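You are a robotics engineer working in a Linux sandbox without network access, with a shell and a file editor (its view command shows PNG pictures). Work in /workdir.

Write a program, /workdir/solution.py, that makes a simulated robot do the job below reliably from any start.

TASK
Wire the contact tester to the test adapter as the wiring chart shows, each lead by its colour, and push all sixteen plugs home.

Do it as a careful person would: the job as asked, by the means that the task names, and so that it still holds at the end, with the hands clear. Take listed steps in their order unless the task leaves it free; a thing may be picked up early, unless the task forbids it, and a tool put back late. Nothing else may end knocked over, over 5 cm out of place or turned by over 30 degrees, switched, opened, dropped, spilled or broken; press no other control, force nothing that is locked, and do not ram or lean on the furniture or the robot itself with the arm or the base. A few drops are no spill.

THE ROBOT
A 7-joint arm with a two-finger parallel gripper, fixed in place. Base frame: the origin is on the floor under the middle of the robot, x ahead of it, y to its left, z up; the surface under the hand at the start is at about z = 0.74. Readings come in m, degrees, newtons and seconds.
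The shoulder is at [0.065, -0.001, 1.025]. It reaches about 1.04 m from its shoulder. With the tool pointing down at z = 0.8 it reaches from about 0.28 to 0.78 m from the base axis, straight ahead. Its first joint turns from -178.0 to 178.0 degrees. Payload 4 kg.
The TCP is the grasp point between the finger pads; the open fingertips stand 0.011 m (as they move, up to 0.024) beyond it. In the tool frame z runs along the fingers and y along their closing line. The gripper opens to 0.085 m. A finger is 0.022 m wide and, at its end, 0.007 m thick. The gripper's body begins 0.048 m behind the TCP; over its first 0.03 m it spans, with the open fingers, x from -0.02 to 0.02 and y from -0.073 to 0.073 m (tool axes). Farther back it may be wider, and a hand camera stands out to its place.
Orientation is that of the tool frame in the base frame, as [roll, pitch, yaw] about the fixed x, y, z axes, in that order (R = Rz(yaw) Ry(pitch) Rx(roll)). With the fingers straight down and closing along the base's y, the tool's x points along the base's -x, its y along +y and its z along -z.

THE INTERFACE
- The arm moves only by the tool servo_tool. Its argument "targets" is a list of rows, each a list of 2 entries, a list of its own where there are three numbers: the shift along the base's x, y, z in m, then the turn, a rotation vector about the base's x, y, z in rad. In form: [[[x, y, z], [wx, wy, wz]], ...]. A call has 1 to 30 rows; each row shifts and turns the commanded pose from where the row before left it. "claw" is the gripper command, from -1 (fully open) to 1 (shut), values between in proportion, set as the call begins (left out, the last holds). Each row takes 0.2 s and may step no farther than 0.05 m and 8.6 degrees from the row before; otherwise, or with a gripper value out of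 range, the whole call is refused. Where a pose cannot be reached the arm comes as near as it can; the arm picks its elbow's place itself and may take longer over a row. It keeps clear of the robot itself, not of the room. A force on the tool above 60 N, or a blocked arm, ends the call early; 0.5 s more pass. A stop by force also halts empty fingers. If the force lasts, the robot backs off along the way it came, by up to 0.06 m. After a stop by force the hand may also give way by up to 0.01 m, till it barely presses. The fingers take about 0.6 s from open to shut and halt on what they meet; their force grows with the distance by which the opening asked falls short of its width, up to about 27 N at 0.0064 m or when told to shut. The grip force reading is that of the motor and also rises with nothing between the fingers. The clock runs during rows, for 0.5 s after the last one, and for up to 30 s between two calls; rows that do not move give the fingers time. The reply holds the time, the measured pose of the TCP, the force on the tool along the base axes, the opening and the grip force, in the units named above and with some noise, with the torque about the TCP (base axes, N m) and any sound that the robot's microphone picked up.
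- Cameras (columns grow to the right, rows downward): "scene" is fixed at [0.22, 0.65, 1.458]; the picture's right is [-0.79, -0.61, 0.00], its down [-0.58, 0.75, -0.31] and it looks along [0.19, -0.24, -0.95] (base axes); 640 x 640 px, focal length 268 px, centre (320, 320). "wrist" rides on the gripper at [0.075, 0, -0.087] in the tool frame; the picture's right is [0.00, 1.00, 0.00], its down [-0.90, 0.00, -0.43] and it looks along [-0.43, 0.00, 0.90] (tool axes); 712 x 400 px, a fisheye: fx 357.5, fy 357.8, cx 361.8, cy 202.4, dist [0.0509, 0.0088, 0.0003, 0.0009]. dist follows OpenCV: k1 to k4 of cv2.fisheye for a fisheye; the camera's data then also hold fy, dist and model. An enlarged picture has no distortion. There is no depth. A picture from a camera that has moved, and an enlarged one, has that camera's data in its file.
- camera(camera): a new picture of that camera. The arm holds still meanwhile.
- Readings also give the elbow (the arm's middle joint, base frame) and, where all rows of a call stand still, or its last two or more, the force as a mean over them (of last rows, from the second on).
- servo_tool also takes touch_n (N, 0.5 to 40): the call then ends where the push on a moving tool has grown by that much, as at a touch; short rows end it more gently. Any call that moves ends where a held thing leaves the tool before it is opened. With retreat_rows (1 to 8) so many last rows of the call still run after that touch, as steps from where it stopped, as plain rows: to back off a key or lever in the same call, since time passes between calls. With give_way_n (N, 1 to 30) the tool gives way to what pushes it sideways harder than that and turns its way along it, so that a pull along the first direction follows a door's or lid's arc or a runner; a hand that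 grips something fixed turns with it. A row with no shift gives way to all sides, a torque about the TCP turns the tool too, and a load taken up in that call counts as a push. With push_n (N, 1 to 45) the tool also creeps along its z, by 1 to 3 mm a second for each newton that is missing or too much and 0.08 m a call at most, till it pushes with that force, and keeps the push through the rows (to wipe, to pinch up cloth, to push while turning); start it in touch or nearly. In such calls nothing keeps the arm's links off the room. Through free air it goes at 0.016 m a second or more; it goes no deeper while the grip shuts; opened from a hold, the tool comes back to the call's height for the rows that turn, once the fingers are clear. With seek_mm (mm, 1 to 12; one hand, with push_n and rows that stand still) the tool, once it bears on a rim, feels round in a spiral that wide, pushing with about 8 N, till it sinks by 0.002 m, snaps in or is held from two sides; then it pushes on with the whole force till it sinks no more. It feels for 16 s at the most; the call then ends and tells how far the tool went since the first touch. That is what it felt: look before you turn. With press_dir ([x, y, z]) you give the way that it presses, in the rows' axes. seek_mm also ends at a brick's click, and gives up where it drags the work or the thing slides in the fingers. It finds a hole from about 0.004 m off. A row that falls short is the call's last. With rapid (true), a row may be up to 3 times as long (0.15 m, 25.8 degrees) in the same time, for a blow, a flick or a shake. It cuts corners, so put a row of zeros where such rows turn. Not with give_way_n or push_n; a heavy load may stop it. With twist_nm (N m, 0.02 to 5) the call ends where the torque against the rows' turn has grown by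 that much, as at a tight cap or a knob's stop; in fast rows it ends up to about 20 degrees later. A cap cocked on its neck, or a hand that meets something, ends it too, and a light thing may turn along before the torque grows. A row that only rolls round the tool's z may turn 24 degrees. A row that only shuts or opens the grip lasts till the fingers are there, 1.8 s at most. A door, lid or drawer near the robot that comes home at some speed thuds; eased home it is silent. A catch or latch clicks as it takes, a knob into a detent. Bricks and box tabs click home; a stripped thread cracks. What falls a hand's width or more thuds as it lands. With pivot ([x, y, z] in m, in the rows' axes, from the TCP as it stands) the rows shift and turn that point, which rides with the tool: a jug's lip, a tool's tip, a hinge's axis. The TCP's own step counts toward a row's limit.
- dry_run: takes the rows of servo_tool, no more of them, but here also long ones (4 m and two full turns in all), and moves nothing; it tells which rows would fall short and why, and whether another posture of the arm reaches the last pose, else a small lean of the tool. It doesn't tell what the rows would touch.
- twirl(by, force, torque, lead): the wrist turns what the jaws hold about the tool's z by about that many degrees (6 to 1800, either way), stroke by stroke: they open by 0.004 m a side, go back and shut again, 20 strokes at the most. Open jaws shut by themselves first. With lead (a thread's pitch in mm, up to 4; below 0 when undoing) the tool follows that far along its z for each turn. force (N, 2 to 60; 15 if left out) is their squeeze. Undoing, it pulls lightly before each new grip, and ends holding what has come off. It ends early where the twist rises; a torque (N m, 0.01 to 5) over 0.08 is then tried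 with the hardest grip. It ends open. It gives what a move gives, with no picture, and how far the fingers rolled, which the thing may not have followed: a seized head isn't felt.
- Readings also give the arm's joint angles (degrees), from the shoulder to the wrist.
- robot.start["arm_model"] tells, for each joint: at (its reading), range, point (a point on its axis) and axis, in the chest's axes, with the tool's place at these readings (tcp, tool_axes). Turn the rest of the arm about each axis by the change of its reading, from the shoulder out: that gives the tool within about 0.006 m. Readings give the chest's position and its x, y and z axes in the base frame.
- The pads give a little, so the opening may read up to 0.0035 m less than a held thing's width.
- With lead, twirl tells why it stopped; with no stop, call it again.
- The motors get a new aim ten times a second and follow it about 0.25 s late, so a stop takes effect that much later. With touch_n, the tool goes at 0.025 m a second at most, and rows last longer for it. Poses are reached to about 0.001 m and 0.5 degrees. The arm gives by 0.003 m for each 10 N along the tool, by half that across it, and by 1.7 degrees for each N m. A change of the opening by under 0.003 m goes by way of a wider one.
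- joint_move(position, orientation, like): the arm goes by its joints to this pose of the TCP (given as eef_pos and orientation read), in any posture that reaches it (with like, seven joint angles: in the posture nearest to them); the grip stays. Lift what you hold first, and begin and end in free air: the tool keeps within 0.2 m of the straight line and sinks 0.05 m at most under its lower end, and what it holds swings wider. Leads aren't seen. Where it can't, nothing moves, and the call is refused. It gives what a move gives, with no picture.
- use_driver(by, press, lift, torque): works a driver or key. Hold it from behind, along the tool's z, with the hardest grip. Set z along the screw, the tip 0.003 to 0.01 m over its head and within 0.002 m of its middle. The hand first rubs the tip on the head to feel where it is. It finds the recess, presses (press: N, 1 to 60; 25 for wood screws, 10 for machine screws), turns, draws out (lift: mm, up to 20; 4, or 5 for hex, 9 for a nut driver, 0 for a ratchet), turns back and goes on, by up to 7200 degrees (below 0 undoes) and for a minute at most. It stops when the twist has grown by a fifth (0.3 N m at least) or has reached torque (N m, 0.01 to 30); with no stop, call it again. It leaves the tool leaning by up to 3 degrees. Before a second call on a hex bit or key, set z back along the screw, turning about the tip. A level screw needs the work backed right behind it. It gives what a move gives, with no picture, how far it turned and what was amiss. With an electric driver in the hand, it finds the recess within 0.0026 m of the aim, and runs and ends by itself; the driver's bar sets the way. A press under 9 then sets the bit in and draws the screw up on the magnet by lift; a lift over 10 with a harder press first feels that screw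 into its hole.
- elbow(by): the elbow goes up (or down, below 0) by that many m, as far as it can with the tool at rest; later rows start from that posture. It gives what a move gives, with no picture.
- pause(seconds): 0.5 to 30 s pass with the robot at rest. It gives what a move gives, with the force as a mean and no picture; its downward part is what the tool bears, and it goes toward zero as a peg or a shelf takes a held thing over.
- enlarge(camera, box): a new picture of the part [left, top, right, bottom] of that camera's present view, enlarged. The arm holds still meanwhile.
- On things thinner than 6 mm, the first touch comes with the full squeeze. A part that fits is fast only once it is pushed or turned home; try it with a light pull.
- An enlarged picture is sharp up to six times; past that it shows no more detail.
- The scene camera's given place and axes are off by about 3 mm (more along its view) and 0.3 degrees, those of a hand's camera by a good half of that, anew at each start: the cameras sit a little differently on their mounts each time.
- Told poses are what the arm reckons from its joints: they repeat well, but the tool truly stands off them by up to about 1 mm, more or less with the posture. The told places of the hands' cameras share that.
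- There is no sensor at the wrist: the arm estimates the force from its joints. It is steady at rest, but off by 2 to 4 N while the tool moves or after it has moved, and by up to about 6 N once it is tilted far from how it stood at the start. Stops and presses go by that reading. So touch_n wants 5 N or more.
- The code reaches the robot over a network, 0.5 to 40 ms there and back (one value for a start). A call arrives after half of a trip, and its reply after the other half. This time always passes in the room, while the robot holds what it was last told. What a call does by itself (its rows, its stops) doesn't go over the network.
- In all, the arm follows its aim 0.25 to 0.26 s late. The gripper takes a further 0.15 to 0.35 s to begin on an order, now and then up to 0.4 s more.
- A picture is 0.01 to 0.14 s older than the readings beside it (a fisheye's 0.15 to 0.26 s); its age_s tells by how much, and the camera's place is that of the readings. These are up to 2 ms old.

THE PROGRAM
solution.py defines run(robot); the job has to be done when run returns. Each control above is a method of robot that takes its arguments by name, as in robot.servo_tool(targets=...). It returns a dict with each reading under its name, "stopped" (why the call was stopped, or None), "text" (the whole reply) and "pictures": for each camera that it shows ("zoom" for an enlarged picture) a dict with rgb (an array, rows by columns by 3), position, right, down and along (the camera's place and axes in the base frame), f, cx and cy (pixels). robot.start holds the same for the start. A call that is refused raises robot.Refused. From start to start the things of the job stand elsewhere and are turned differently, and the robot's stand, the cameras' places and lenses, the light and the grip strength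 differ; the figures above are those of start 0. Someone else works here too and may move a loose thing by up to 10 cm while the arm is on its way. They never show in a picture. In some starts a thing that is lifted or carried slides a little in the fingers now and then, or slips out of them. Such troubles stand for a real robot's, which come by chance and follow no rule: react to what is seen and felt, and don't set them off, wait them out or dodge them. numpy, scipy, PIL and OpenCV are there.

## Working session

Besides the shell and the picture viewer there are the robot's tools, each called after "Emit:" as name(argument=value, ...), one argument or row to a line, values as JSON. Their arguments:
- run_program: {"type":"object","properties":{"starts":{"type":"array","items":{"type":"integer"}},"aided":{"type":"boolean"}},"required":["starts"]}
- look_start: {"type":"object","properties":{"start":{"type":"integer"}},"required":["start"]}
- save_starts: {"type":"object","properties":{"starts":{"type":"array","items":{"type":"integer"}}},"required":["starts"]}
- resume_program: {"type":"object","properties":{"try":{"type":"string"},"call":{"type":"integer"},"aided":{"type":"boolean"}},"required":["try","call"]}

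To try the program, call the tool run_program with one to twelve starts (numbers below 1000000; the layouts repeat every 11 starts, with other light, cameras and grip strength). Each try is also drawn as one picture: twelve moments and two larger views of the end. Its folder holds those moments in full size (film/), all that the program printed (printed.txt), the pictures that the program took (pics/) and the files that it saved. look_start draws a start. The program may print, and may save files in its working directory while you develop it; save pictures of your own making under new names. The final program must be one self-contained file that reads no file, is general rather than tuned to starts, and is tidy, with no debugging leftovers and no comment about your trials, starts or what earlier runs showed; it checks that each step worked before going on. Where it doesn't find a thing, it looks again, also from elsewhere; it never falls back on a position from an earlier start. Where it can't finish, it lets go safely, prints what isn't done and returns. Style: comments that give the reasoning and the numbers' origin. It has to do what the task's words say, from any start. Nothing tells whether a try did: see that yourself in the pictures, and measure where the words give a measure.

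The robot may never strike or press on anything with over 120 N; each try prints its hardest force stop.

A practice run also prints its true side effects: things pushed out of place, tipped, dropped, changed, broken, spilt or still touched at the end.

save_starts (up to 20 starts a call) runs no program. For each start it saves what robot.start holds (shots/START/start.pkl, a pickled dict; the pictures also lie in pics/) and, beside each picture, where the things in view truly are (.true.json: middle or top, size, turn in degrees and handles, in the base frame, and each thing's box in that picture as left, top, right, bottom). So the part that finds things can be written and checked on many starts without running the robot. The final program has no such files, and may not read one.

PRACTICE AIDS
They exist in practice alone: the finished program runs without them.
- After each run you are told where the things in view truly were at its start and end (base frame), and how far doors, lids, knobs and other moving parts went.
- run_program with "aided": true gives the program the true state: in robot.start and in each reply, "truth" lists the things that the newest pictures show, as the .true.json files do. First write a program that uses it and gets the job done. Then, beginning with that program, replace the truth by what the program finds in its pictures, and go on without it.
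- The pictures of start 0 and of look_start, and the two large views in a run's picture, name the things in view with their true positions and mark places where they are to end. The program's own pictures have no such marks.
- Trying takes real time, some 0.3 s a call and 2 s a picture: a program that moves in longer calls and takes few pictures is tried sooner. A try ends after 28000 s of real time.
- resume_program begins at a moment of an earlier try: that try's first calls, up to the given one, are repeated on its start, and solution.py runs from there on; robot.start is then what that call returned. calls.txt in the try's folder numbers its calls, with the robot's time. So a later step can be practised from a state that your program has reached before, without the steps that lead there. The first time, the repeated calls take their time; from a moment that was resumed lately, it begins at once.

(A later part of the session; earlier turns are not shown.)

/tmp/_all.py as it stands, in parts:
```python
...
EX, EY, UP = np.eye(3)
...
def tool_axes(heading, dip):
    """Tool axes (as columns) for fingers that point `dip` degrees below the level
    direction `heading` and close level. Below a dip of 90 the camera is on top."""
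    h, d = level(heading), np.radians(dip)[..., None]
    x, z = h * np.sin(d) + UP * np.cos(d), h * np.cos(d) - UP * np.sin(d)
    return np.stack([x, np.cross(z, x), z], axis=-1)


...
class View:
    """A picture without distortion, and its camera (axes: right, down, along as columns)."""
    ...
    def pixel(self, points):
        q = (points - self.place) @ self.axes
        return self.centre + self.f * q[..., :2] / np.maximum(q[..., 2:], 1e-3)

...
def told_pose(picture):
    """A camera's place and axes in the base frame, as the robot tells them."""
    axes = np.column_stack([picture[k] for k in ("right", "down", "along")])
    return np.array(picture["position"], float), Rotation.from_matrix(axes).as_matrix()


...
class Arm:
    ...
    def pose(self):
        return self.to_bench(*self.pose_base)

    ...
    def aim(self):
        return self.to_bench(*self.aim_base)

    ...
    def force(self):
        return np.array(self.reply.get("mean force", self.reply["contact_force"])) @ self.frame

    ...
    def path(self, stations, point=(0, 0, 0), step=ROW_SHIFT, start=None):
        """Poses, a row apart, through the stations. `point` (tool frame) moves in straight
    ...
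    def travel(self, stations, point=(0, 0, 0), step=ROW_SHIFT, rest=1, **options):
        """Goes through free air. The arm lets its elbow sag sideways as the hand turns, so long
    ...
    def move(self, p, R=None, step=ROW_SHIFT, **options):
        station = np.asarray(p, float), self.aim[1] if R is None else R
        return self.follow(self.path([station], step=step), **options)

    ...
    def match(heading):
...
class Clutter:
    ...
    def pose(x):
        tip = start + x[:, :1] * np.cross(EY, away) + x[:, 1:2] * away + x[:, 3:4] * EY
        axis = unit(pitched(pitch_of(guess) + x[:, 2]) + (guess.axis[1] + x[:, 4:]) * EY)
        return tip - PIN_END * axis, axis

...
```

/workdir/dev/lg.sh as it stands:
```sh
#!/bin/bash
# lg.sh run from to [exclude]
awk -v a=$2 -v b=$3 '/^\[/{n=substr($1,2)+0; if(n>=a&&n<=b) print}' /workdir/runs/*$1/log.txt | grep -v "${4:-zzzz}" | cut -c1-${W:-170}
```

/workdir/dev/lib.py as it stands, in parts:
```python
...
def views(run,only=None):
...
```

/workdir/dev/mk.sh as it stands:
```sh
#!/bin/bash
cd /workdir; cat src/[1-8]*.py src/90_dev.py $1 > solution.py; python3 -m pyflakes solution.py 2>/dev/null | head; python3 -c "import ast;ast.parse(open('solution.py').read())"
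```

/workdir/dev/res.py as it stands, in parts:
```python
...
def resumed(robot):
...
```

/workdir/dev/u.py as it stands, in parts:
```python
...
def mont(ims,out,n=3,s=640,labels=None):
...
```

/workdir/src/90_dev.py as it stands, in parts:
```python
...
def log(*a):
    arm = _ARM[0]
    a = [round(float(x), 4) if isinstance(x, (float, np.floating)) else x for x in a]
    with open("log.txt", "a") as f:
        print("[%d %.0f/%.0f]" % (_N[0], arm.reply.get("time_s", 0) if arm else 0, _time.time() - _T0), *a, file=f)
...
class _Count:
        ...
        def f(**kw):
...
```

View /workdir/pics/a.png

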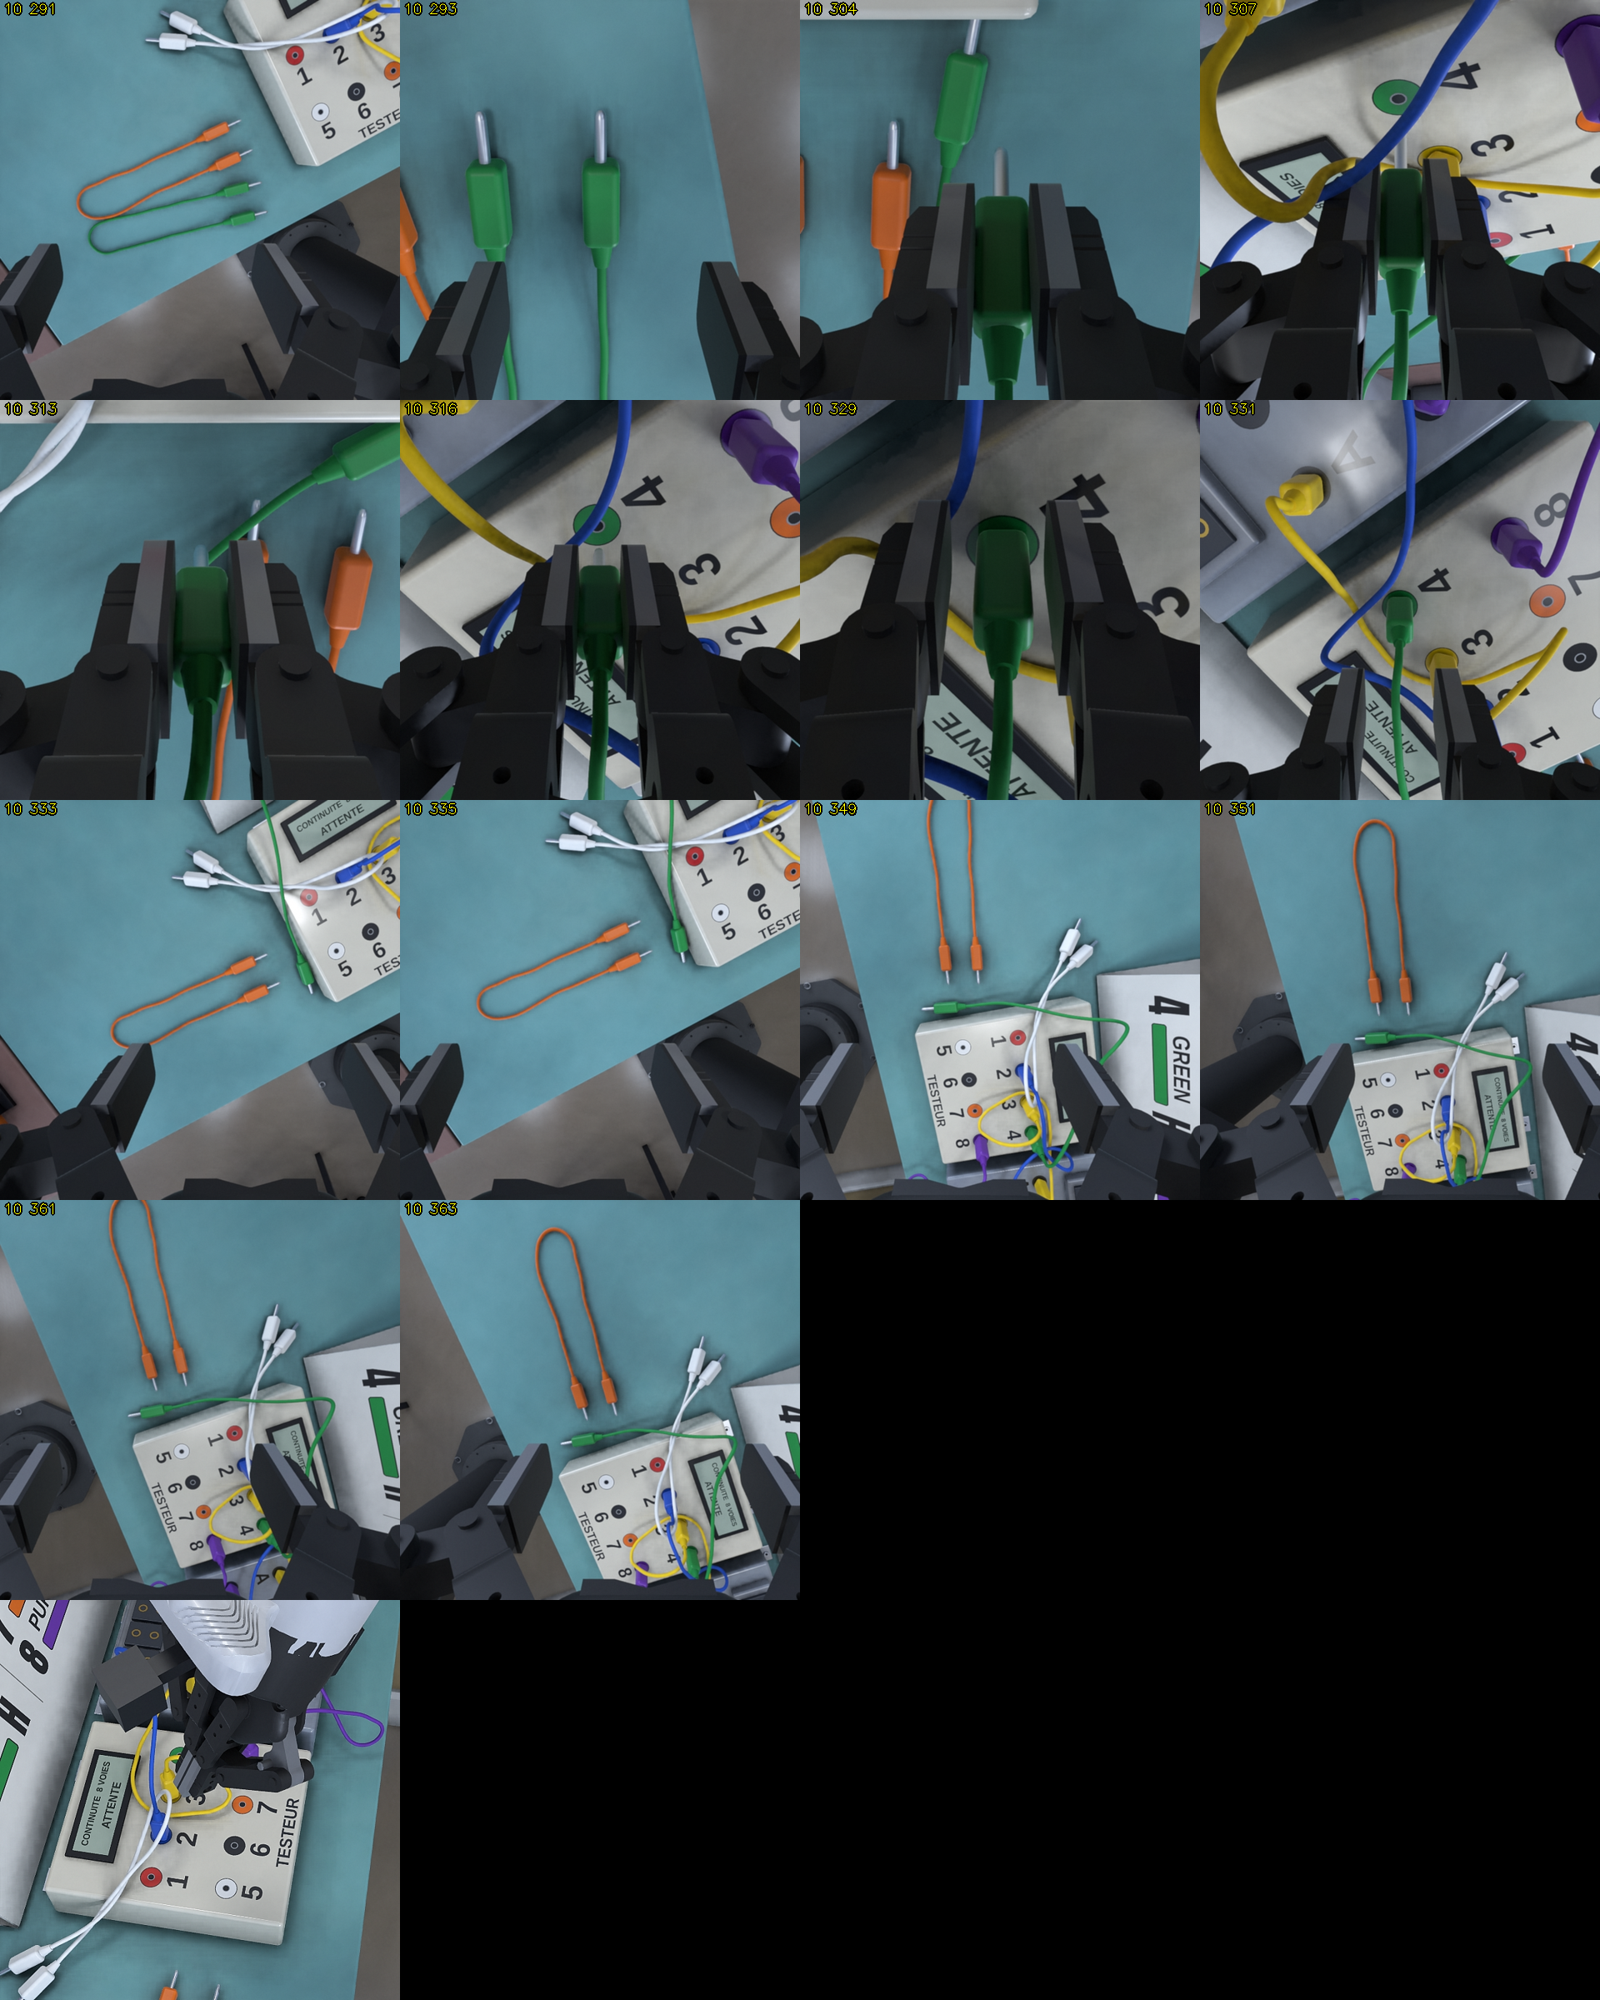

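```bash
cd /workdir/dev; cat > tw.py <<'E'
"where the twin lies after the first plug is in"
import glob,re,sys
rows={}
for d in sorted(glob.glob('/workdir/runs/%s*'%sys.argv[1])):
    s=d.split('start')[-1]; n={}; wait=None; first=None; stance=None; haul=False; init={}
    for l in open(d+'/log.txt'):
        m=re.match(r'\[(\d+) \S+\s+(.*)',l)
        if not m: continue
        w=m[2].split()
        if w[0]=='inspect': break
        if len(w)>1 and w[1]=='x' and w[0] not in init: init[w[0]]=re.findall(r'Plug\(\[\s*(\S+)\s+(\S+)',m[2])[:2]
        if w[0]=='close': first=re.findall(r'Plug\(\[\s*(\S+)\s+(\S+)',m[2])[0]
        if w[0]=='stance': stance=w[2]
        if w[0]=='haul': haul=True
        if w[0]=='FISH': n[w[1]]=0
        if w[0]=='RESULT':
            n[w[1]]=n.get(w[1],0)+1
            wait=(w[1],w[2],first,stance,haul) if n[w[1]]==1 else None; haul=False
        if wait and len(w)>1 and w[1]=='x':
            t=re.findall(r'Plug\(\[\s*(\S+)\s+(\S+)\s+(\S+)\s*\] h(\S+) up(\S+)',m[2])
            o=[p for p in init.get(wait[0],[]) if abs(float(p[1])-float(wait[2][1]))>8]
            rows.setdefault(wait[0],[]).append('%3s %s took(%4.0f,%4.0f) left%s st%5.0f %s-> %s'%(s,wait[1],*map(float,wait[2]),'(%4.0f,%4.0f)'%tuple(map(float,o[0])) if o else '?',float(wait[3]),'HAUL' if wait[4] else '    ','(%4.0f,%4.0f,%3.0f) h%4.0f up%.0f'%tuple(map(float,t[0])) if t else None)); last=rows[wait[0]]; wait=None; want=bool(t); continue
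        if w[0]=='grasp' and globals().get('want'): last[-1]+='  cost %.1f'%float(w[-1]); want=False
        elif w[0] in('survey','ROLL','FISH'): want=False
for c,r in rows.items(): print(c); print('\n'.join(r))
E
python3 tw.py 017
```

```text
purple
  0 E took( 466,  60) left( 471,  34) st -150     -> ( 396, -28, 17) h -53 up-29  cost 0.2
  1 E took( 437,  42) left( 439,  82) st -155     -> ( 404, 102,  6) h  65 up0  cost 4.1
 10 E took( 431,  17) left( 432,  57) st -140     -> ( 398,  85,  6) h  68 up0  cost 5.0
 17 E took( 440,  31) left( 445,  61) st -145     -> ( 374,  77, 14) h 108 up-8  cost 9.1
 17 E took( 440,  31) left( 445,  61) st   10 HAUL-> ( 467, -41,  6) h  30 up0  cost 13.9
 17 E took( 467, -43) left( 440,  32) st  -55 HAUL-> ( 452,  -0, 10) h  25 up-16  cost 0.2
  2 E took( 436,  50) left( 446,  12) st -160     -> ( 418,  -2, 15) h -20 up-26  cost 0.2
  3 E took( 462,  63) left( 454,  24) st -160     -> ( 394,  -6, 17) h -38 up-30  cost 0.2
  4 E took( 471,  24) left( 486,  63) st -150     -> ( 438,  70,  6) h  68 up0  cost 0.8
  5 E took( 443,  75) left( 447, 115) st -145     -> ( 413, 114,  6) h  58 up0  cost 3.6
  7 E took( 424,  56) left( 436,  19) st -170     -> ( 393, -27, 20) h -58 up-37  cost 0.2
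  8 E took( 424,  23) left( 426,  64) st -150     -> ( 396,  84,  6) h  68 up0  cost 5.5
  9 E took( 409,  86) left( 411,  46) st -165     -> ( 374,  -7,  6) h  76 up0
yellow
  0 A took( 436, 173) left( 456, 138) st -135     -> ( 397, 129,  6) h  65 up0
  1 A took( 444, 178) left( 435, 139) st -150     -> None
  1 A took( 444, 178) left( 435, 139) st  -65 HAUL-> ( 429,  36, 15) h  35 up-21  cost 0.2
 10 A took( 458, 143) left( 467, 104) st -125     -> ( 404, 108,  6) h  57 up0  cost 6.8
 17 A took( 465, 124) left( 423,  95) st  175     -> ( 390,  65, 19) h  48 up-34  cost 2.8
  2 A took( 436, 159) left( 435, 200) st -175     -> ( 398, 178,  6) h  71 up0
  2 A took( 436, 159) left( 435, 200) st   80 HAUL-> ( 475,   7,  6) h  38 up0  cost 1.0
  3 A took( 450, 145) left( 438, 107) st -130     -> ( 388, 111,  6) h  73 up0
  3 A took( 450, 145) left( 438, 107) st   80 HAUL-> ( 412,   2, 16) h  34 up-27  cost 0.2
  4 A took( 432, 151) left( 425, 114) st -130     -> ( 385, 108,  6) h  73 up0  cost 9.8
  7 A took( 449, 131) left( 438,  97) st -155     -> ( 381, 101,  6) h  77 up0  cost 19.5
  8 A took( 456,  98) left( 460, 138) st -180     -> ( 422, 135,  6) h  56 up0  cost 4.5
  9 A took( 440, 172) left( 432, 133) st -180     -> ( 383, 121,  6) h  73 up0
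  9 A took( 440, 172) left( 432, 133) st   85 HAUL-> ( 409,   9, 15) h  37 up-27  cost 0.2
blue
  0 2 took( -88,  63) left( -82,  24) st  -30     -> ( -59,   5,  6) h-103 up0  cost 7.3
  1 2 took( -92,  57) left( -92,  17) st  -45     -> ( -59,   5,  6) h-101 up0  cost 8.2
 10 2 took(-105,  23) left( -93,  63) st    0     -> ( -54,  93,  6) h  33 up0  cost 2.4
 17 2 took( -84,  14) left( -79,  54) st    0     -> ( -60,  67,  6) h  97 up0  cost 6.6
  2 2 took( -99,  65) left(-106,  26) st  -45     -> ( -81,   1, 11) h-110 up-10  cost 1.5
  3 2 took( -91,  59) left( -84,  19) st  -35     -> ( -61,  -2,  6) h-104 up0  cost 7.3
  5 2 took(-136,  11) left(-141,  51) st  -35     -> (-115, 102,  6) h 120 up0  cost 1.1
  7 2 took( -86,  57) left( -94,  18) st  -45     -> ( -45,  -8,  6) h -99 up0
  8 2 took( -84,  53) left( -91,  14) st  -45     -> ( -73,  -2,  6) h-111 up0  cost 2.4
  9 2 took( -96,  59) left( -91,  19) st  -30     -> ( -61,  -1,  6) h-101 up0  cost 7.3
green
  0 4 took(-110,-160) left(-119,-121) st  -45     -> ( -37,-109,  6) h -96 up0
  0 4 took(-110,-160) left(-119,-121) st   50 HAUL-> (-109,  12, 18) h 162 up-21  cost 0.2
  1 4 took(-159,-135) left(-151, -96) st  -55     -> (-109, -80, 16) h 176 up-29  cost 0.2
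 10 4 took(-120,-145) left(-110,-107) st  -35     -> ( -37, -75, 15) h -99 up-12
 17 4 took( -86,-150) left( -99,-113) st  -45     -> ( -39, -92, 11) h -96 up-12
 17 4 took( -86,-150) left( -99,-113) st  135 HAUL-> ( -93,   1, 17) h 151 up-25  cost 0.2
  2 4 took(-140,-144) left(-137,-104) st  -25     -> ( -46, -39,  9) h-102 up-14  cost 13.2
  3 4 took( -83,-132) left( -87, -92) st  -35     -> ( -67, -57, 17) h-120 up-11  cost 0.8
  5 4 took( -86,-152) left( -99,-115) st  -60     -> ( -41, -94, 13) h -96 up-16
  5 4 took( -86,-152) left( -99,-115) st  140 HAUL-> ( -90,  -0, 18) h 154 up-24  cost 0.2
  7 4 took( -84,-142) left( -82,-102) st  -45     -> ( -57, -76, 12) h-109 up-11  cost 2.4
  8 4 took( -92,-156) left(-101,-117) st  -45     -> ( -34,-103,  6) h -92 up0
  8 4 took( -92,-156) left(-101,-117) st   50 HAUL-> (-104,   3, 16) h 154 up-20  cost 0.2
  9 4 took(-134,-162) left(-132,-122) st  -40     -> ( -40,-112,  6) h -99 up0
  9 4 took(-134,-162) left(-132,-122) st  135 HAUL-> (-100,   4, 14) h 156 up-24  cost 0.2
black
  0 G took( 450,-146) left( 467,-109) st -155     -> ( 437, -93,  6) h -40 up0  cost 0.8
  1 G took( 454,-148) left( 466,-117) st -155     -> ( 174,  42, 61) h 139 up-45  cost 3.4
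  1 G took( 171,  42) left( 454,-147) st  -65 HAUL-> ( 171,  42, 58) h 135 up-44  cost 4.2
 17 G took( 454,-143) left( 459,-103) st -155     -> ( 379, -27,  6) h  92 up0  cost 10.7
  2 G took( 406,-163) left( 404,-123) st -160     -> ( 377, -96,  6) h -70 up0  cost 13.1
  3 G took( 404,-140) left( 407,-100) st -180     -> ( 381, -81,  6) h -68 up0  cost 9.9
  5 G took( 422,-138) left( 432,-102) st -155     -> None
  7 G took( 410,-143) left( 412,-102) st -180     -> ( 389, -90,  6) h -63 up0  cost 7.1
  8 G took( 418,-163) left( 423,-123) st -160     -> None
  8 G took( 418,-163) left( 423,-123) st  -75 HAUL-> ( 439,  21, 12) h  24 up-21  cost 0.2
  9 G took( 410,-149) left( 422,-110) st -180     -> ( 393, -87,  6) h -61 up0  cost 4.9
white
  0 5 took(-108, 146) left(-107, 106) st  -20     -> ( -62,  95,  6) h  88 up0  cost 4.5
  1 5 took(-125, 156) left(-137, 118) st  -30     -> ( -89, 105,  6) h  98 up0  cost 1.6
 17 5 took(-154, 138) left(-145, 100) st  -45     -> ( -86, 118,  6) h  98 up0  cost 5.1
  2 5 took(-112, 170) left(-116, 132) st  -20     -> ( -76, 106,  6) h  97 up0  cost 4.5
  3 5 took(-139, 159) left(-121, 124) st  -20     -> ( -83, 102,  6) h 100 up0  cost 3.3
  5 5 took(-123, 186) left? st  -45     -> ( -84, 123,  6) h  99 up0  cost 9.1
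  7 5 took(-124, 156) left? st    0     -> ( -74,  92,  6) h  99 up0  cost 2.9
  8 5 took(-105, 167) left(-111, 128) st  -45     -> ( -71, 118,  6) h  92 up0  cost 10.3
  9 5 took(-121, 151) left(-117, 112) st    0     -> ( -69,  92,  6) h  97 up0  cost 4.1
orange
  0 7 took(-107, -34) left(-111, -74) st  -35     -> ( -92, -95,  6) h-121 up0  cost 1.5
  1 7 took(-108,  -8) left( -98, -58) st  -45     -> ( -78, -81,  8) h-120 up-13  cost 2.5
 10 7 took(-113, -45) left(-111, -10) st  -45 HAUL-> ( -62,  -6, 14) h 122 up-18  cost 1.1
 10 7 took( -84, -20) left(-111, -10) st -120 HAUL-> (-122, -20,  6) h-168 up0  cost 0.2
 17 7 took(-131, -30) left(-134, -70) st  -45     -> (-111, -93,  6) h-132 up0  cost 1.2
  2 7 took(-124, -61) left(-122, -25) st  -30     -> ( -69, -36, 12) h-130 up-21  cost 2.4
  3 7 took(-120, -16) left(-106, -58) st  -15     -> ( -89, -90,  6) h-119 up0  cost 1.5
  5 7 took(-131, -30) left(-127, -70) st  -45     -> (-102, -93,  6) h-131 up0  cost 1.5
  7 7 took(-115, -10) left( -94, -60) st  -30     -> ( -75, -83,  6) h-113 up0  cost 5.3
  8 7 took(-135, -32) left(-127, -72) st  -55     -> (-101, -92,  6) h-128 up0  cost 1.5
  9 7 took(-145, -46) left(-102, -58) st  -20     -> ( -99, -78,  9) h-133 up-14  cost 0.8
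red
  0 C took( 444, -16) left( 445, -59) st -145     -> ( 433, -70,  6) h -63 up0  cost 1.1
  1 C took( 410, -53) left( 443, -23) st -155     -> ( 430,   7,  6) h  67 up0  cost 1.5
 17 C took( 484, -61) left( 478, -23) st -180     -> ( 464,  11,  6) h  56 up0  cost 0.7
  2 C took( 411, -19) left( 424, -65) st -150     -> ( 391, -87,  6) h -81 up0  cost 8.2
  3 C took( 438, -16) left( 426, -56) st -155     -> ( 413, -68,  6) h -71 up0  cost 5.7
  5 C took( 422, -50) left( 425,   0) st -150     -> ( 418,  -7, 14) h  48 up-21  cost 0.2
  7 C took( 434, -22) left( 440, -61) st -165     -> ( 400, -93,  6) h -78 up0  cost 4.2
  8 C took( 457, -50) left( 457,  -9) st -165     -> ( 455,  22,  6) h  61 up0  cost 0.8
  9 C took( 445, -52) left( 445, -15) st -145     -> ( 424,  38,  6) h  79 up0  cost 1.8
```

```bash
cd /workdir/dev; for s in 1 5 8; do grep -E "black x|RESULT black" ../runs/017_start$s/log.txt | head -5 | cut -c1-200; done; W=150 ./lg.sh 017_start1 965 1163 "peck\|survey\|ring\|stance\|HEARD" | head -40
```

```text
[416 632/822] black x [Plug([ 453.9 -147.1    6.5] h174 up0 s0.82), Plug([ 466.3 -117.3    6.5] h172 up0 s0.80)]
[450 683/924] RESULT black G home
[457 695/937] black x [Plug([173.5  42.1  60.8] h139 up-45 s0.66)]
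[461 700/949] black x []
[465 705/959] black x []
[553 757/889] black x [Plug([ 431.5 -102.1    6.5] h-171 up0 s0.88), Plug([ 422.1 -137.4    6.5] h-175 up0 s0.86)]
[584 800/974] RESULT black G home
[589 808/988] black x []
[593 813/1000] black x [Plug([375.7 -52.7   6.5] h128 up0 s0.67)]
[605 837/1041] black x []
[386 588/723] black x [Plug([ 417.5 -162.1    6.5] h172 up0 s0.86), Plug([ 423.2 -122.6    6.5] h172 up0 s0.85)]
[418 632/792] RESULT black G home
[423 641/800] black x []
[428 647/806] black x []
[432 652/812] black x []
[967 1425/2089] inspect {'A': -0.5, 'B': 0.0, 'C': -0.5, 'D': 0.25, 'E': None, 'F': -0.5, 'G': 0.0, 'H': None}
[971 1431/2096] inspect {'E': 0.5, 'H': 0.75}
[971 1431/2096] INSPECT 5
[976 1443/2111]   press [-0.4 -0.1 -0.1] [ 0.4 -2.6  3.3]  True 0.0092
[980 1446/2118]   seat 0.5 0.7085 0.7085 0.6596 [ 1.4 -0. ]
[988 1460/2132] black x [Plug([445.  -96.3   6.5] h-57 up0 s0.76)]
[988 1460/2132]   grasp Plug([445.  -96.3   6.5] h-57 up0 s0.76) pitch 65 skew 0 lean 0 lift 0.0 ease 1.0 cost 0.25
[991 1467/2137]   close Plug([445.  -96.5   6.5] h-57 up0 s0.74) 0.6975
[991 1467/2138]   grasp Plug([445.  -96.5   6.5] h-57 up0 s0.74) pitch 65 skew 0 lean 0 lift 0.0 ease 1.0 cost 0.25
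[995 1472/2142]   gripped 0.0132 [ 0.0006  0.0002 -0.0005] [1.4694 1.3309 1.75  ] [  23.9   62.9   16.3   60.9    8.5   69.1 -120.9] 43.9
[995 1472/2142]   swivel -0.088 2.0449 64.6997
[1001 1487/2176]   swivelled [ 2.3099  0.2632 -0.1763] [ 4.7393 -1.6213  0.    ] 11.8571 0.0128
[1004 1490/2182]   held [-8.5 -0.3 25.2] 14.6 0.79 moved [-0.9 -0.2  0.4] 2.7 0.0128 guess -0.006 0.0 0.0244 11.8571
[1009 1500/2203]   held [-8.8 -0.2 25.6] 15.0 0.84 moved [-0.1  0.1  0.3] 0.4 0.0128 guess -0.0085 -0.0003 0.0252 14.5821
[1019 1512/2224]   push -15.7 [2.3 0.4 3. ]  True 0.0128 44.8
[1024 1519/2239]   press [-0.8  0.3  2.6] [3.  1.3 4.3] snap True 0.0084
[1025 1519/2241] STOP stopped in row 1: the held thing left the tool; the commanded pose is now the measured one
[1028 1522/2246]   seat 2.75 0.7207 0.4448 0.7057 [ 0.2 -0.6]
[1029 1523/2248]   unplug 0.0128
[1030 1525/2254]   unplugged pop [ 2.8994 -0.2091 -1.7   ] 0.0128
[1032 1526/2258]   held [-4.4 -0.2 19.7] 13.6 0.78 moved [-1.  -0.4 -0.5] 1.7 0.0128 guess -0.0024 -0.0 0.02 11.9
[1038 1537/2283]   rake 0.025
[1044 1544/2294]   push -15.1 [ 3.4 -2.5  2.8]  True 0.0128 44.7
[1049 1551/2308]   press [-0.8  0.9  2.7] [ 1.6 -0.5  5.1] snap True 0.0096
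[1053 1555/2315]   seat 2.5 0.6903 0.3886 0.6166 [ 0.7 -1.4]
[1054 1556/2317]   unplug 0.0128
[1055 1558/2322]   unplugged pop [ 1.841  -2.4022 -0.6   ] 0.0128
[1057 1559/2326]   held [-5.1 -0.2 18.3] 12.8 0.79 moved [-1.1  0.2 -0.9] 1.4 0.0128 guess -0.0032 0.0 0.019 11.4
[1063 1571/2348]   rake 0.029
[1069 1577/2360]   push -16.6 [ 3.8 -4.7 26.1] snap False 0.0128 44.8
[1072 1579/2365]   seat 3.0 0.8404 0.6433 0.5676 [0.2 0.5]
[1075 1584/2374]   press [-0.7  0.4  2.2] [ 2.1 -0.7  7.3]  True 0.008
[1079 1588/2380]   seat 3.0 0.81 0.646 0.5879 [0.5 0.1]
[1080 1589/2382]   unplug 0.0132
[1081 1591/2387]   unplugged pop [ 2.6858  1.1342 -1.    ] 0.0132
[1083 1592/2390]   held [-5.6 -0.2 18.7] 14.6 0.84 moved [-0.8 -0.  -0.4] 2.6 0.0132 guess -0.0033 0.0 0.0187 12.0
[1089 1604/2415]   rake 0.033
[1095 1611/2426]   push -15.9 [ 4.4 -0.4  3.1] snap True 0.0132 44.5
[1098 1613/2432]   seat 2.75 0.6831 0.5155 0.4947 [-0.1 -0.4]
[1101 1619/2442]   press [-0.6  1.7  1. ] [ 2.8 -3.5  4.7]  True 0.0096
```

```bash
cd /workdir/dev; python3 - <<'E'
from lib import *
ims=[];L=[]
for run,ns in [('017_start1',[455,457,1009,1028,1032,1053,1057,1072]),('017_start5',[587,589,593]),('017_start8',[421,423])]:
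    V=views(run,set(ns)|{n-1 for n in ns[:1]})
    for n,v in V.items(): ims.append(v.rgb);L.append(run[-1]+' %d'%n)
mont(ims,'../pics/a.png',4,480,L)
E
```

```text
(no output)
```

View /workdir/pics/a.png

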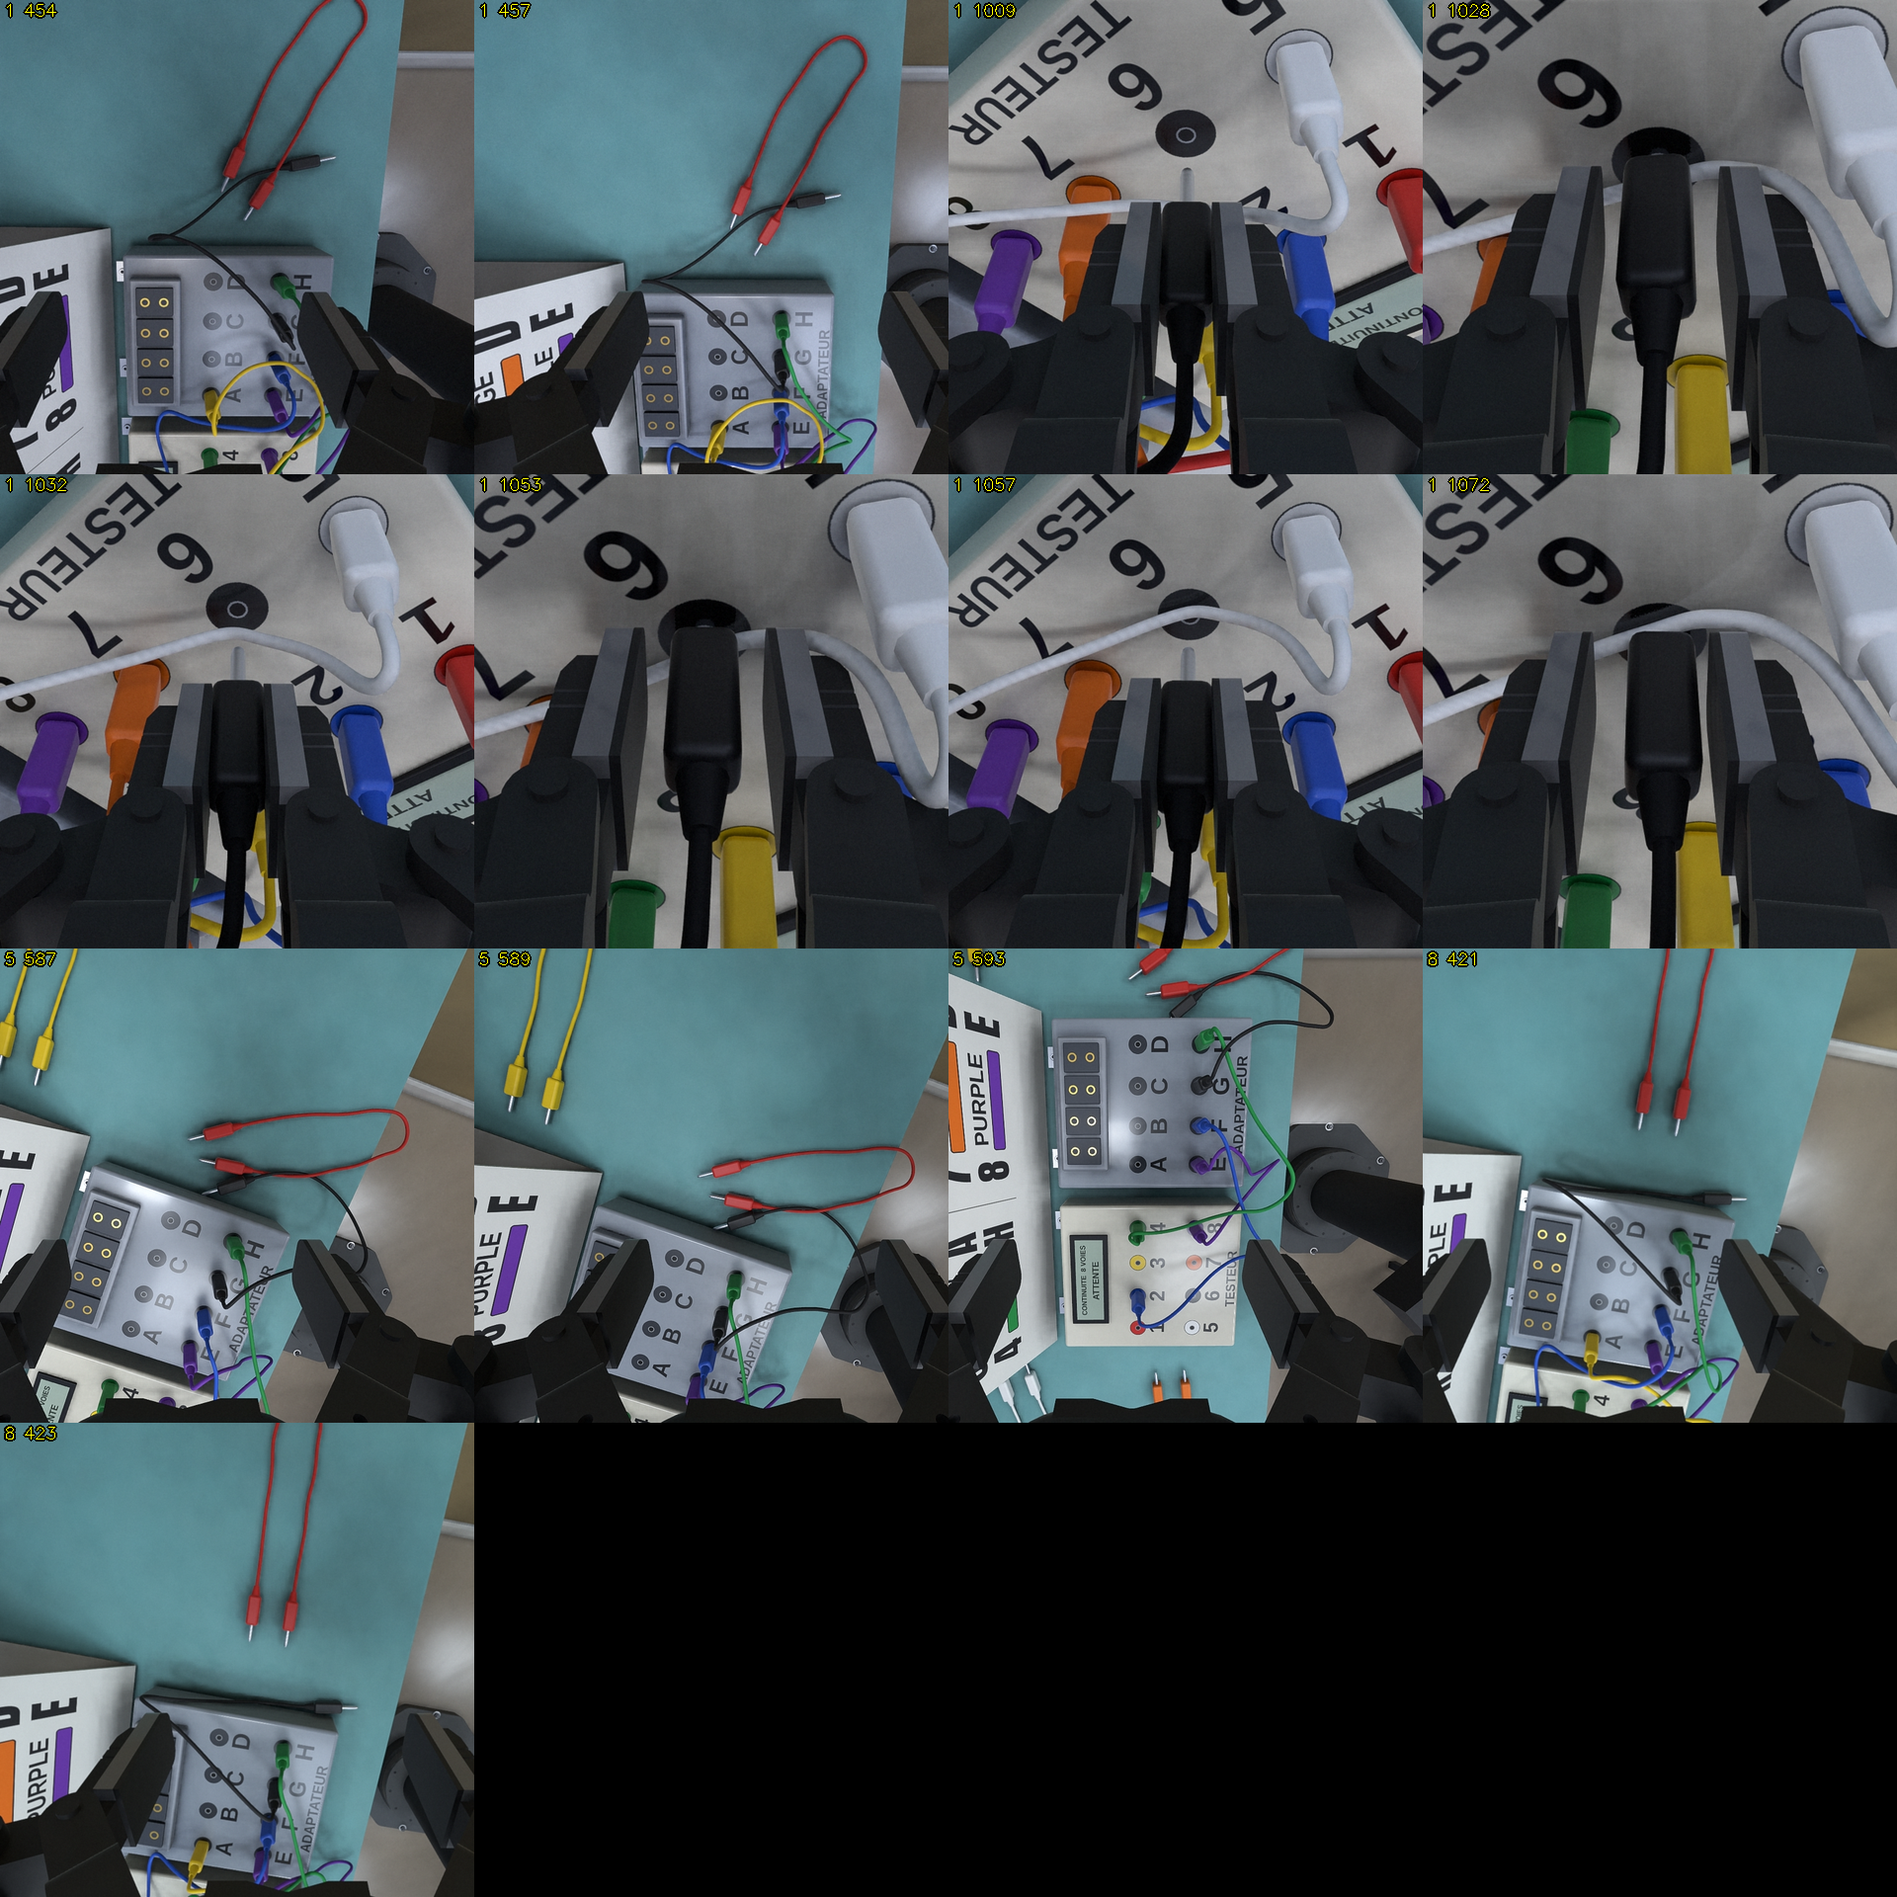

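```bash
cd /workdir/dev; cat >> ../src/90_dev.py <<'E'
def shot(arm, half=70):
    if not hasattr(arm, "scene"): arm.scene = arm.robot.camera(camera="scene")["pictures"]["scene"]
    px = np.clip(View(arm.scene, *told_pose(arm.scene)).pixel(arm.pose_base[0] - 0.04 * UP), half, 640 - half)
    arm.robot.enlarge(camera="scene", box=[int(px[0] - half), int(px[1] - half), int(px[0] + half), int(px[1] + half)])
E
cat > e13.py <<'E'
def run(robot):
    job, w, arm = resumed(robot)
    def st(t): print(t, arm.pose[0].round(3), arm.joints, arm.force.round(1), arm.opening, arm.reply["stopped"] and arm.reply["stopped"][:90], arm.heard, arm.reply["time_s"])
    st("start")
    p, R = arm.aim
    arm.move(np.append(p[:2], 0.31), step=0.015, touch_n=7); st("rise"); shot(arm); robot.camera(camera="wrist")
E
python3 res.py 017_start10 369 e13.py
```

```text
{'E': 'purple', '8': 'purple', 'A': 'yellow', '3': 'yellow', '2': 'blue', 'F': 'blue'} None
```

Emit:
resume_program(
  try="017_start10",
  call=369,
  aided=true,
)

```text
start 10: the program ran to its end; ended at 575 s after 5 calls; force stops 0; side effects: wt green lead a is still touched; wt green lead is still touched; picture: runs/020_start10/film.png
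truly, at the start (base frame, m): red test lead middle [0.738, 0.087, 0.743]; red test plug middle [0.639, 0.161, 0.746], turned -54.0 degrees; red test plug middle [0.666, 0.188, 0.746], turned 137.0 degrees; blue test lead middle [0.253, 0.738, 0.743]; blue test plug middle [0.302, 0.627, 0.746], turned 62.0 degrees; blue test plug middle [0.338, 0.646, 0.746], turned 54.0 degrees; yellow test lead middle [0.874, 0.239, 0.743]; yellow test plug middle [0.759, 0.285, 0.746], turned 161.0 degrees; yellow test plug middle [0.779, 0.319, 0.746], turned 147.0 degrees; green test lead middle [0.128, 0.634, 0.743]; green test plug middle [0.172, 0.518, 0.746], turned 126.0 degrees; green test plug middle [0.207, 0.539, 0.746], turned 116.0 degrees; white test lead middle [0.26, 0.76, 0.745]; white test plug middle [0.371, 0.702, 0.746], turned 9.0 degrees; white test plug middle [0.381, 0.74, 0.746], turned 47.0 degrees; black test lead middle [0.705, 0.069, 0.743]
truly, at the end (base frame, m): red test lead middle [0.739, 0.087, 0.743]; red test plug middle [0.638, 0.16, 0.747], turned -45.0 degrees; red test plug middle [0.666, 0.188, 0.746], turned 134.0 degrees; blue test lead middle [0.307, 0.573, 0.774]; blue test plug middle [0.388, 0.51, 0.802], turned -45.0 degrees; blue test plug middle [0.403, 0.638, 0.746], turned 152.0 degrees; yellow test lead middle [0.436, 0.456, 0.827]; yellow test plug middle [0.418, 0.48, 0.802], turned 167.0 degrees; yellow test plug middle [0.5, 0.398, 0.803], turned 11.0 degrees; green test lead middle [0.403, 0.502, 0.938]; green test plug middle [0.446, 0.45, 1.028], turned -78.0 degrees; green test plug middle [0.282, 0.528, 0.764], turned -18.0 degrees; white test lead middle [0.308, 0.62, 0.749]; white test plug middle [0.397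, 0.698, 0.747], turned 56.0 degrees; white test plug middle [0.384, 0.722, 0.746], turned 13.0 degrees; black test lead middle [0.705, 0.069, 0.743]
start [0.12  0.    0.113] [ 48.4  51.9 -16.   64.5  25.5  70.9  61.4] [-2.7  2.5 -1. ] 0.0177 None  566.8
rise [ 0.12 -0.    0.31] [ 50.3  45.7 -17.   39.8  23.6 100.   70.5] [-1.1  0.8 -0.7] 0.0177 None  575.1
```

```bash
cd /workdir/dev; cat > e13.py <<'E'
def run(robot):
    job, w, arm = resumed(robot)
    def st(t): print(t, arm.pose[0].round(3), arm.joints, arm.force.round(1), arm.opening, arm.reply["stopped"] and arm.reply["stopped"][:120], arm.heard, arm.reply["time_s"])
    st("start"); shot(arm)
    p, R = arm.aim
    top = np.array([0.36, 0.03, 0.33])
    arm.move(top, step=0.015, touch_n=7); st("rise"); shot(arm)
    arm.travel([(arm.aim[0] - 0.02 * UP, R)]); st("down")
    arm.travel([(arm.aim[0], tool_axes(120., 85.))]); st("roll"); shot(arm)
    arm.travel([(arm.aim[0], tool_axes(57., 80.))]); st("roll"); shot(arm)
    arm.travel([(arm.aim[0], tool_axes(10., 80.))]); st("roll"); shot(arm)
    arm.move(top, step=0.015, touch_n=7); st("rise"); shot(arm)
E
python3 res.py 017_start10 156 e13.py
```

```text
{'E': 'purple', '8': 'purple', 'A': 'yellow'} [-9.3, 0.3, 28.7, 11.6]
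```

Emit:
resume_program(
  try="017_start10",
  call=156,
  aided=true,
)

```text
start 10: the program ran to its end; ended at 249 s after 14 calls; force stops 0; side effects: wt yellow lead a is still touched; picture: runs/021_start10/film.png
truly, at the start (base frame, m): red test lead middle [0.738, 0.087, 0.743]; red test plug middle [0.639, 0.161, 0.746], turned -54.0 degrees; red test plug middle [0.666, 0.188, 0.746], turned 137.0 degrees; blue test lead middle [0.253, 0.738, 0.743]; blue test plug middle [0.302, 0.627, 0.746], turned 62.0 degrees; blue test plug middle [0.338, 0.646, 0.746], turned 54.0 degrees; yellow test lead middle [0.874, 0.239, 0.743]; yellow test plug middle [0.759, 0.285, 0.746], turned 161.0 degrees; yellow test plug middle [0.779, 0.319, 0.746], turned 147.0 degrees; green test lead middle [0.128, 0.634, 0.743]; green test plug middle [0.172, 0.518, 0.746], turned 126.0 degrees; green test plug middle [0.207, 0.539, 0.746], turned 116.0 degrees; white test lead middle [0.26, 0.76, 0.745]; white test plug middle [0.371, 0.702, 0.746], turned 9.0 degrees; white test plug middle [0.381, 0.74, 0.746], turned 47.0 degrees; black test lead middle [0.705, 0.069, 0.743]
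truly, at the end (base frame, m): red test lead middle [0.738, 0.087, 0.743]; red test plug middle [0.639, 0.161, 0.747], turned -50.0 degrees; red test plug middle [0.666, 0.188, 0.746], turned 142.0 degrees; blue test lead middle [0.253, 0.738, 0.743]; blue test plug middle [0.302, 0.627, 0.746], turned 62.0 degrees; blue test plug middle [0.338, 0.646, 0.746], turned 54.0 degrees; yellow test lead middle [0.568, 0.387, 0.989]; yellow test plug middle [0.632, 0.306, 1.038], turned -34.0 degrees; yellow test plug middle [0.5, 0.398, 0.802], turned 10.0 degrees; green test lead middle [0.128, 0.634, 0.743]; green test plug middle [0.172, 0.518, 0.746], turned 126.0 degrees; green test plug middle [0.207, 0.539, 0.746], turned 116.0 degrees; white test lead middle [0.26, 0.76, 0.745]; white test plug middle [0.371, 0.702, 0.746], turned 9.0 degrees; white test plug middle [0.381, 0.74, 0.746], turned 47.0 degrees; black test lead middle [0.705, 0.069, 0.743]
start [0.388 0.033 0.117] [ 17.7  61.7 -17.4  41.6   9.8  80.  106.7] [-1.1 -0.1  0.6] 0.0129 None  230.7
rise [0.37  0.033 0.23 ] [ 20.6  57.  -17.5  30.4   9.5  94.7 104.9] [-2.8  0.9 -3.2] 0.0129 stopped in row 9: the force on the tool changed by as much as was asked; the commanded pose now lies on the row's line,   236.3
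down [0.37  0.032 0.211] [ 20.1  58.1 -17.8  31.7   9.2  93.4 105.5] [0.6 1.  0.6] 0.0129 None  237.3
roll [0.371 0.033 0.211] [22.4 50.9 -7.6 45.4  1.7 80.5 48. ] [ 0.5 -0.4  0.2] 0.0129 None  239.7
roll [0.37  0.032 0.211] [ 32.   44.3   8.2  58.8  -3.5  67.  -13.5] [-1.6 -0.4  0. ] 0.0132 None  242.0
roll [0.37  0.033 0.21 ] [ 39.2  50.   20.9  49.   -7.2  78.  -59.7] [-1.4  0.4 -0.1] 0.0132 None  243.9
rise [0.361 0.029 0.33 ] [ 36.8  49.8  20.8  26.4  -7.2 100.2 -60.2] [-1.1 -0.4  0.8] 0.0132 None  249.2
```

```bash
cd /workdir/dev; cat > zz.py <<'E'
"python3 zz.py run cols size lastN"
from u import *
import glob,sys,os,numpy as np
fs=sorted(glob.glob(glob.glob('/workdir/runs/*'+sys.argv[1]+'*')[0]+'/pics/*_zoom.png'),key=lambda f:int(os.path.basename(f).split('_')[0]))[-int(sys.argv[4]):]
mont([np.array(Image.open(f).convert('RGB')) for f in fs],'../pics/a.png',int(sys.argv[2]),int(sys.argv[3]),[f.split('/')[-1] for f in fs])
E
python3 zz.py 021 3 480 6
```

```text
(no output)
```

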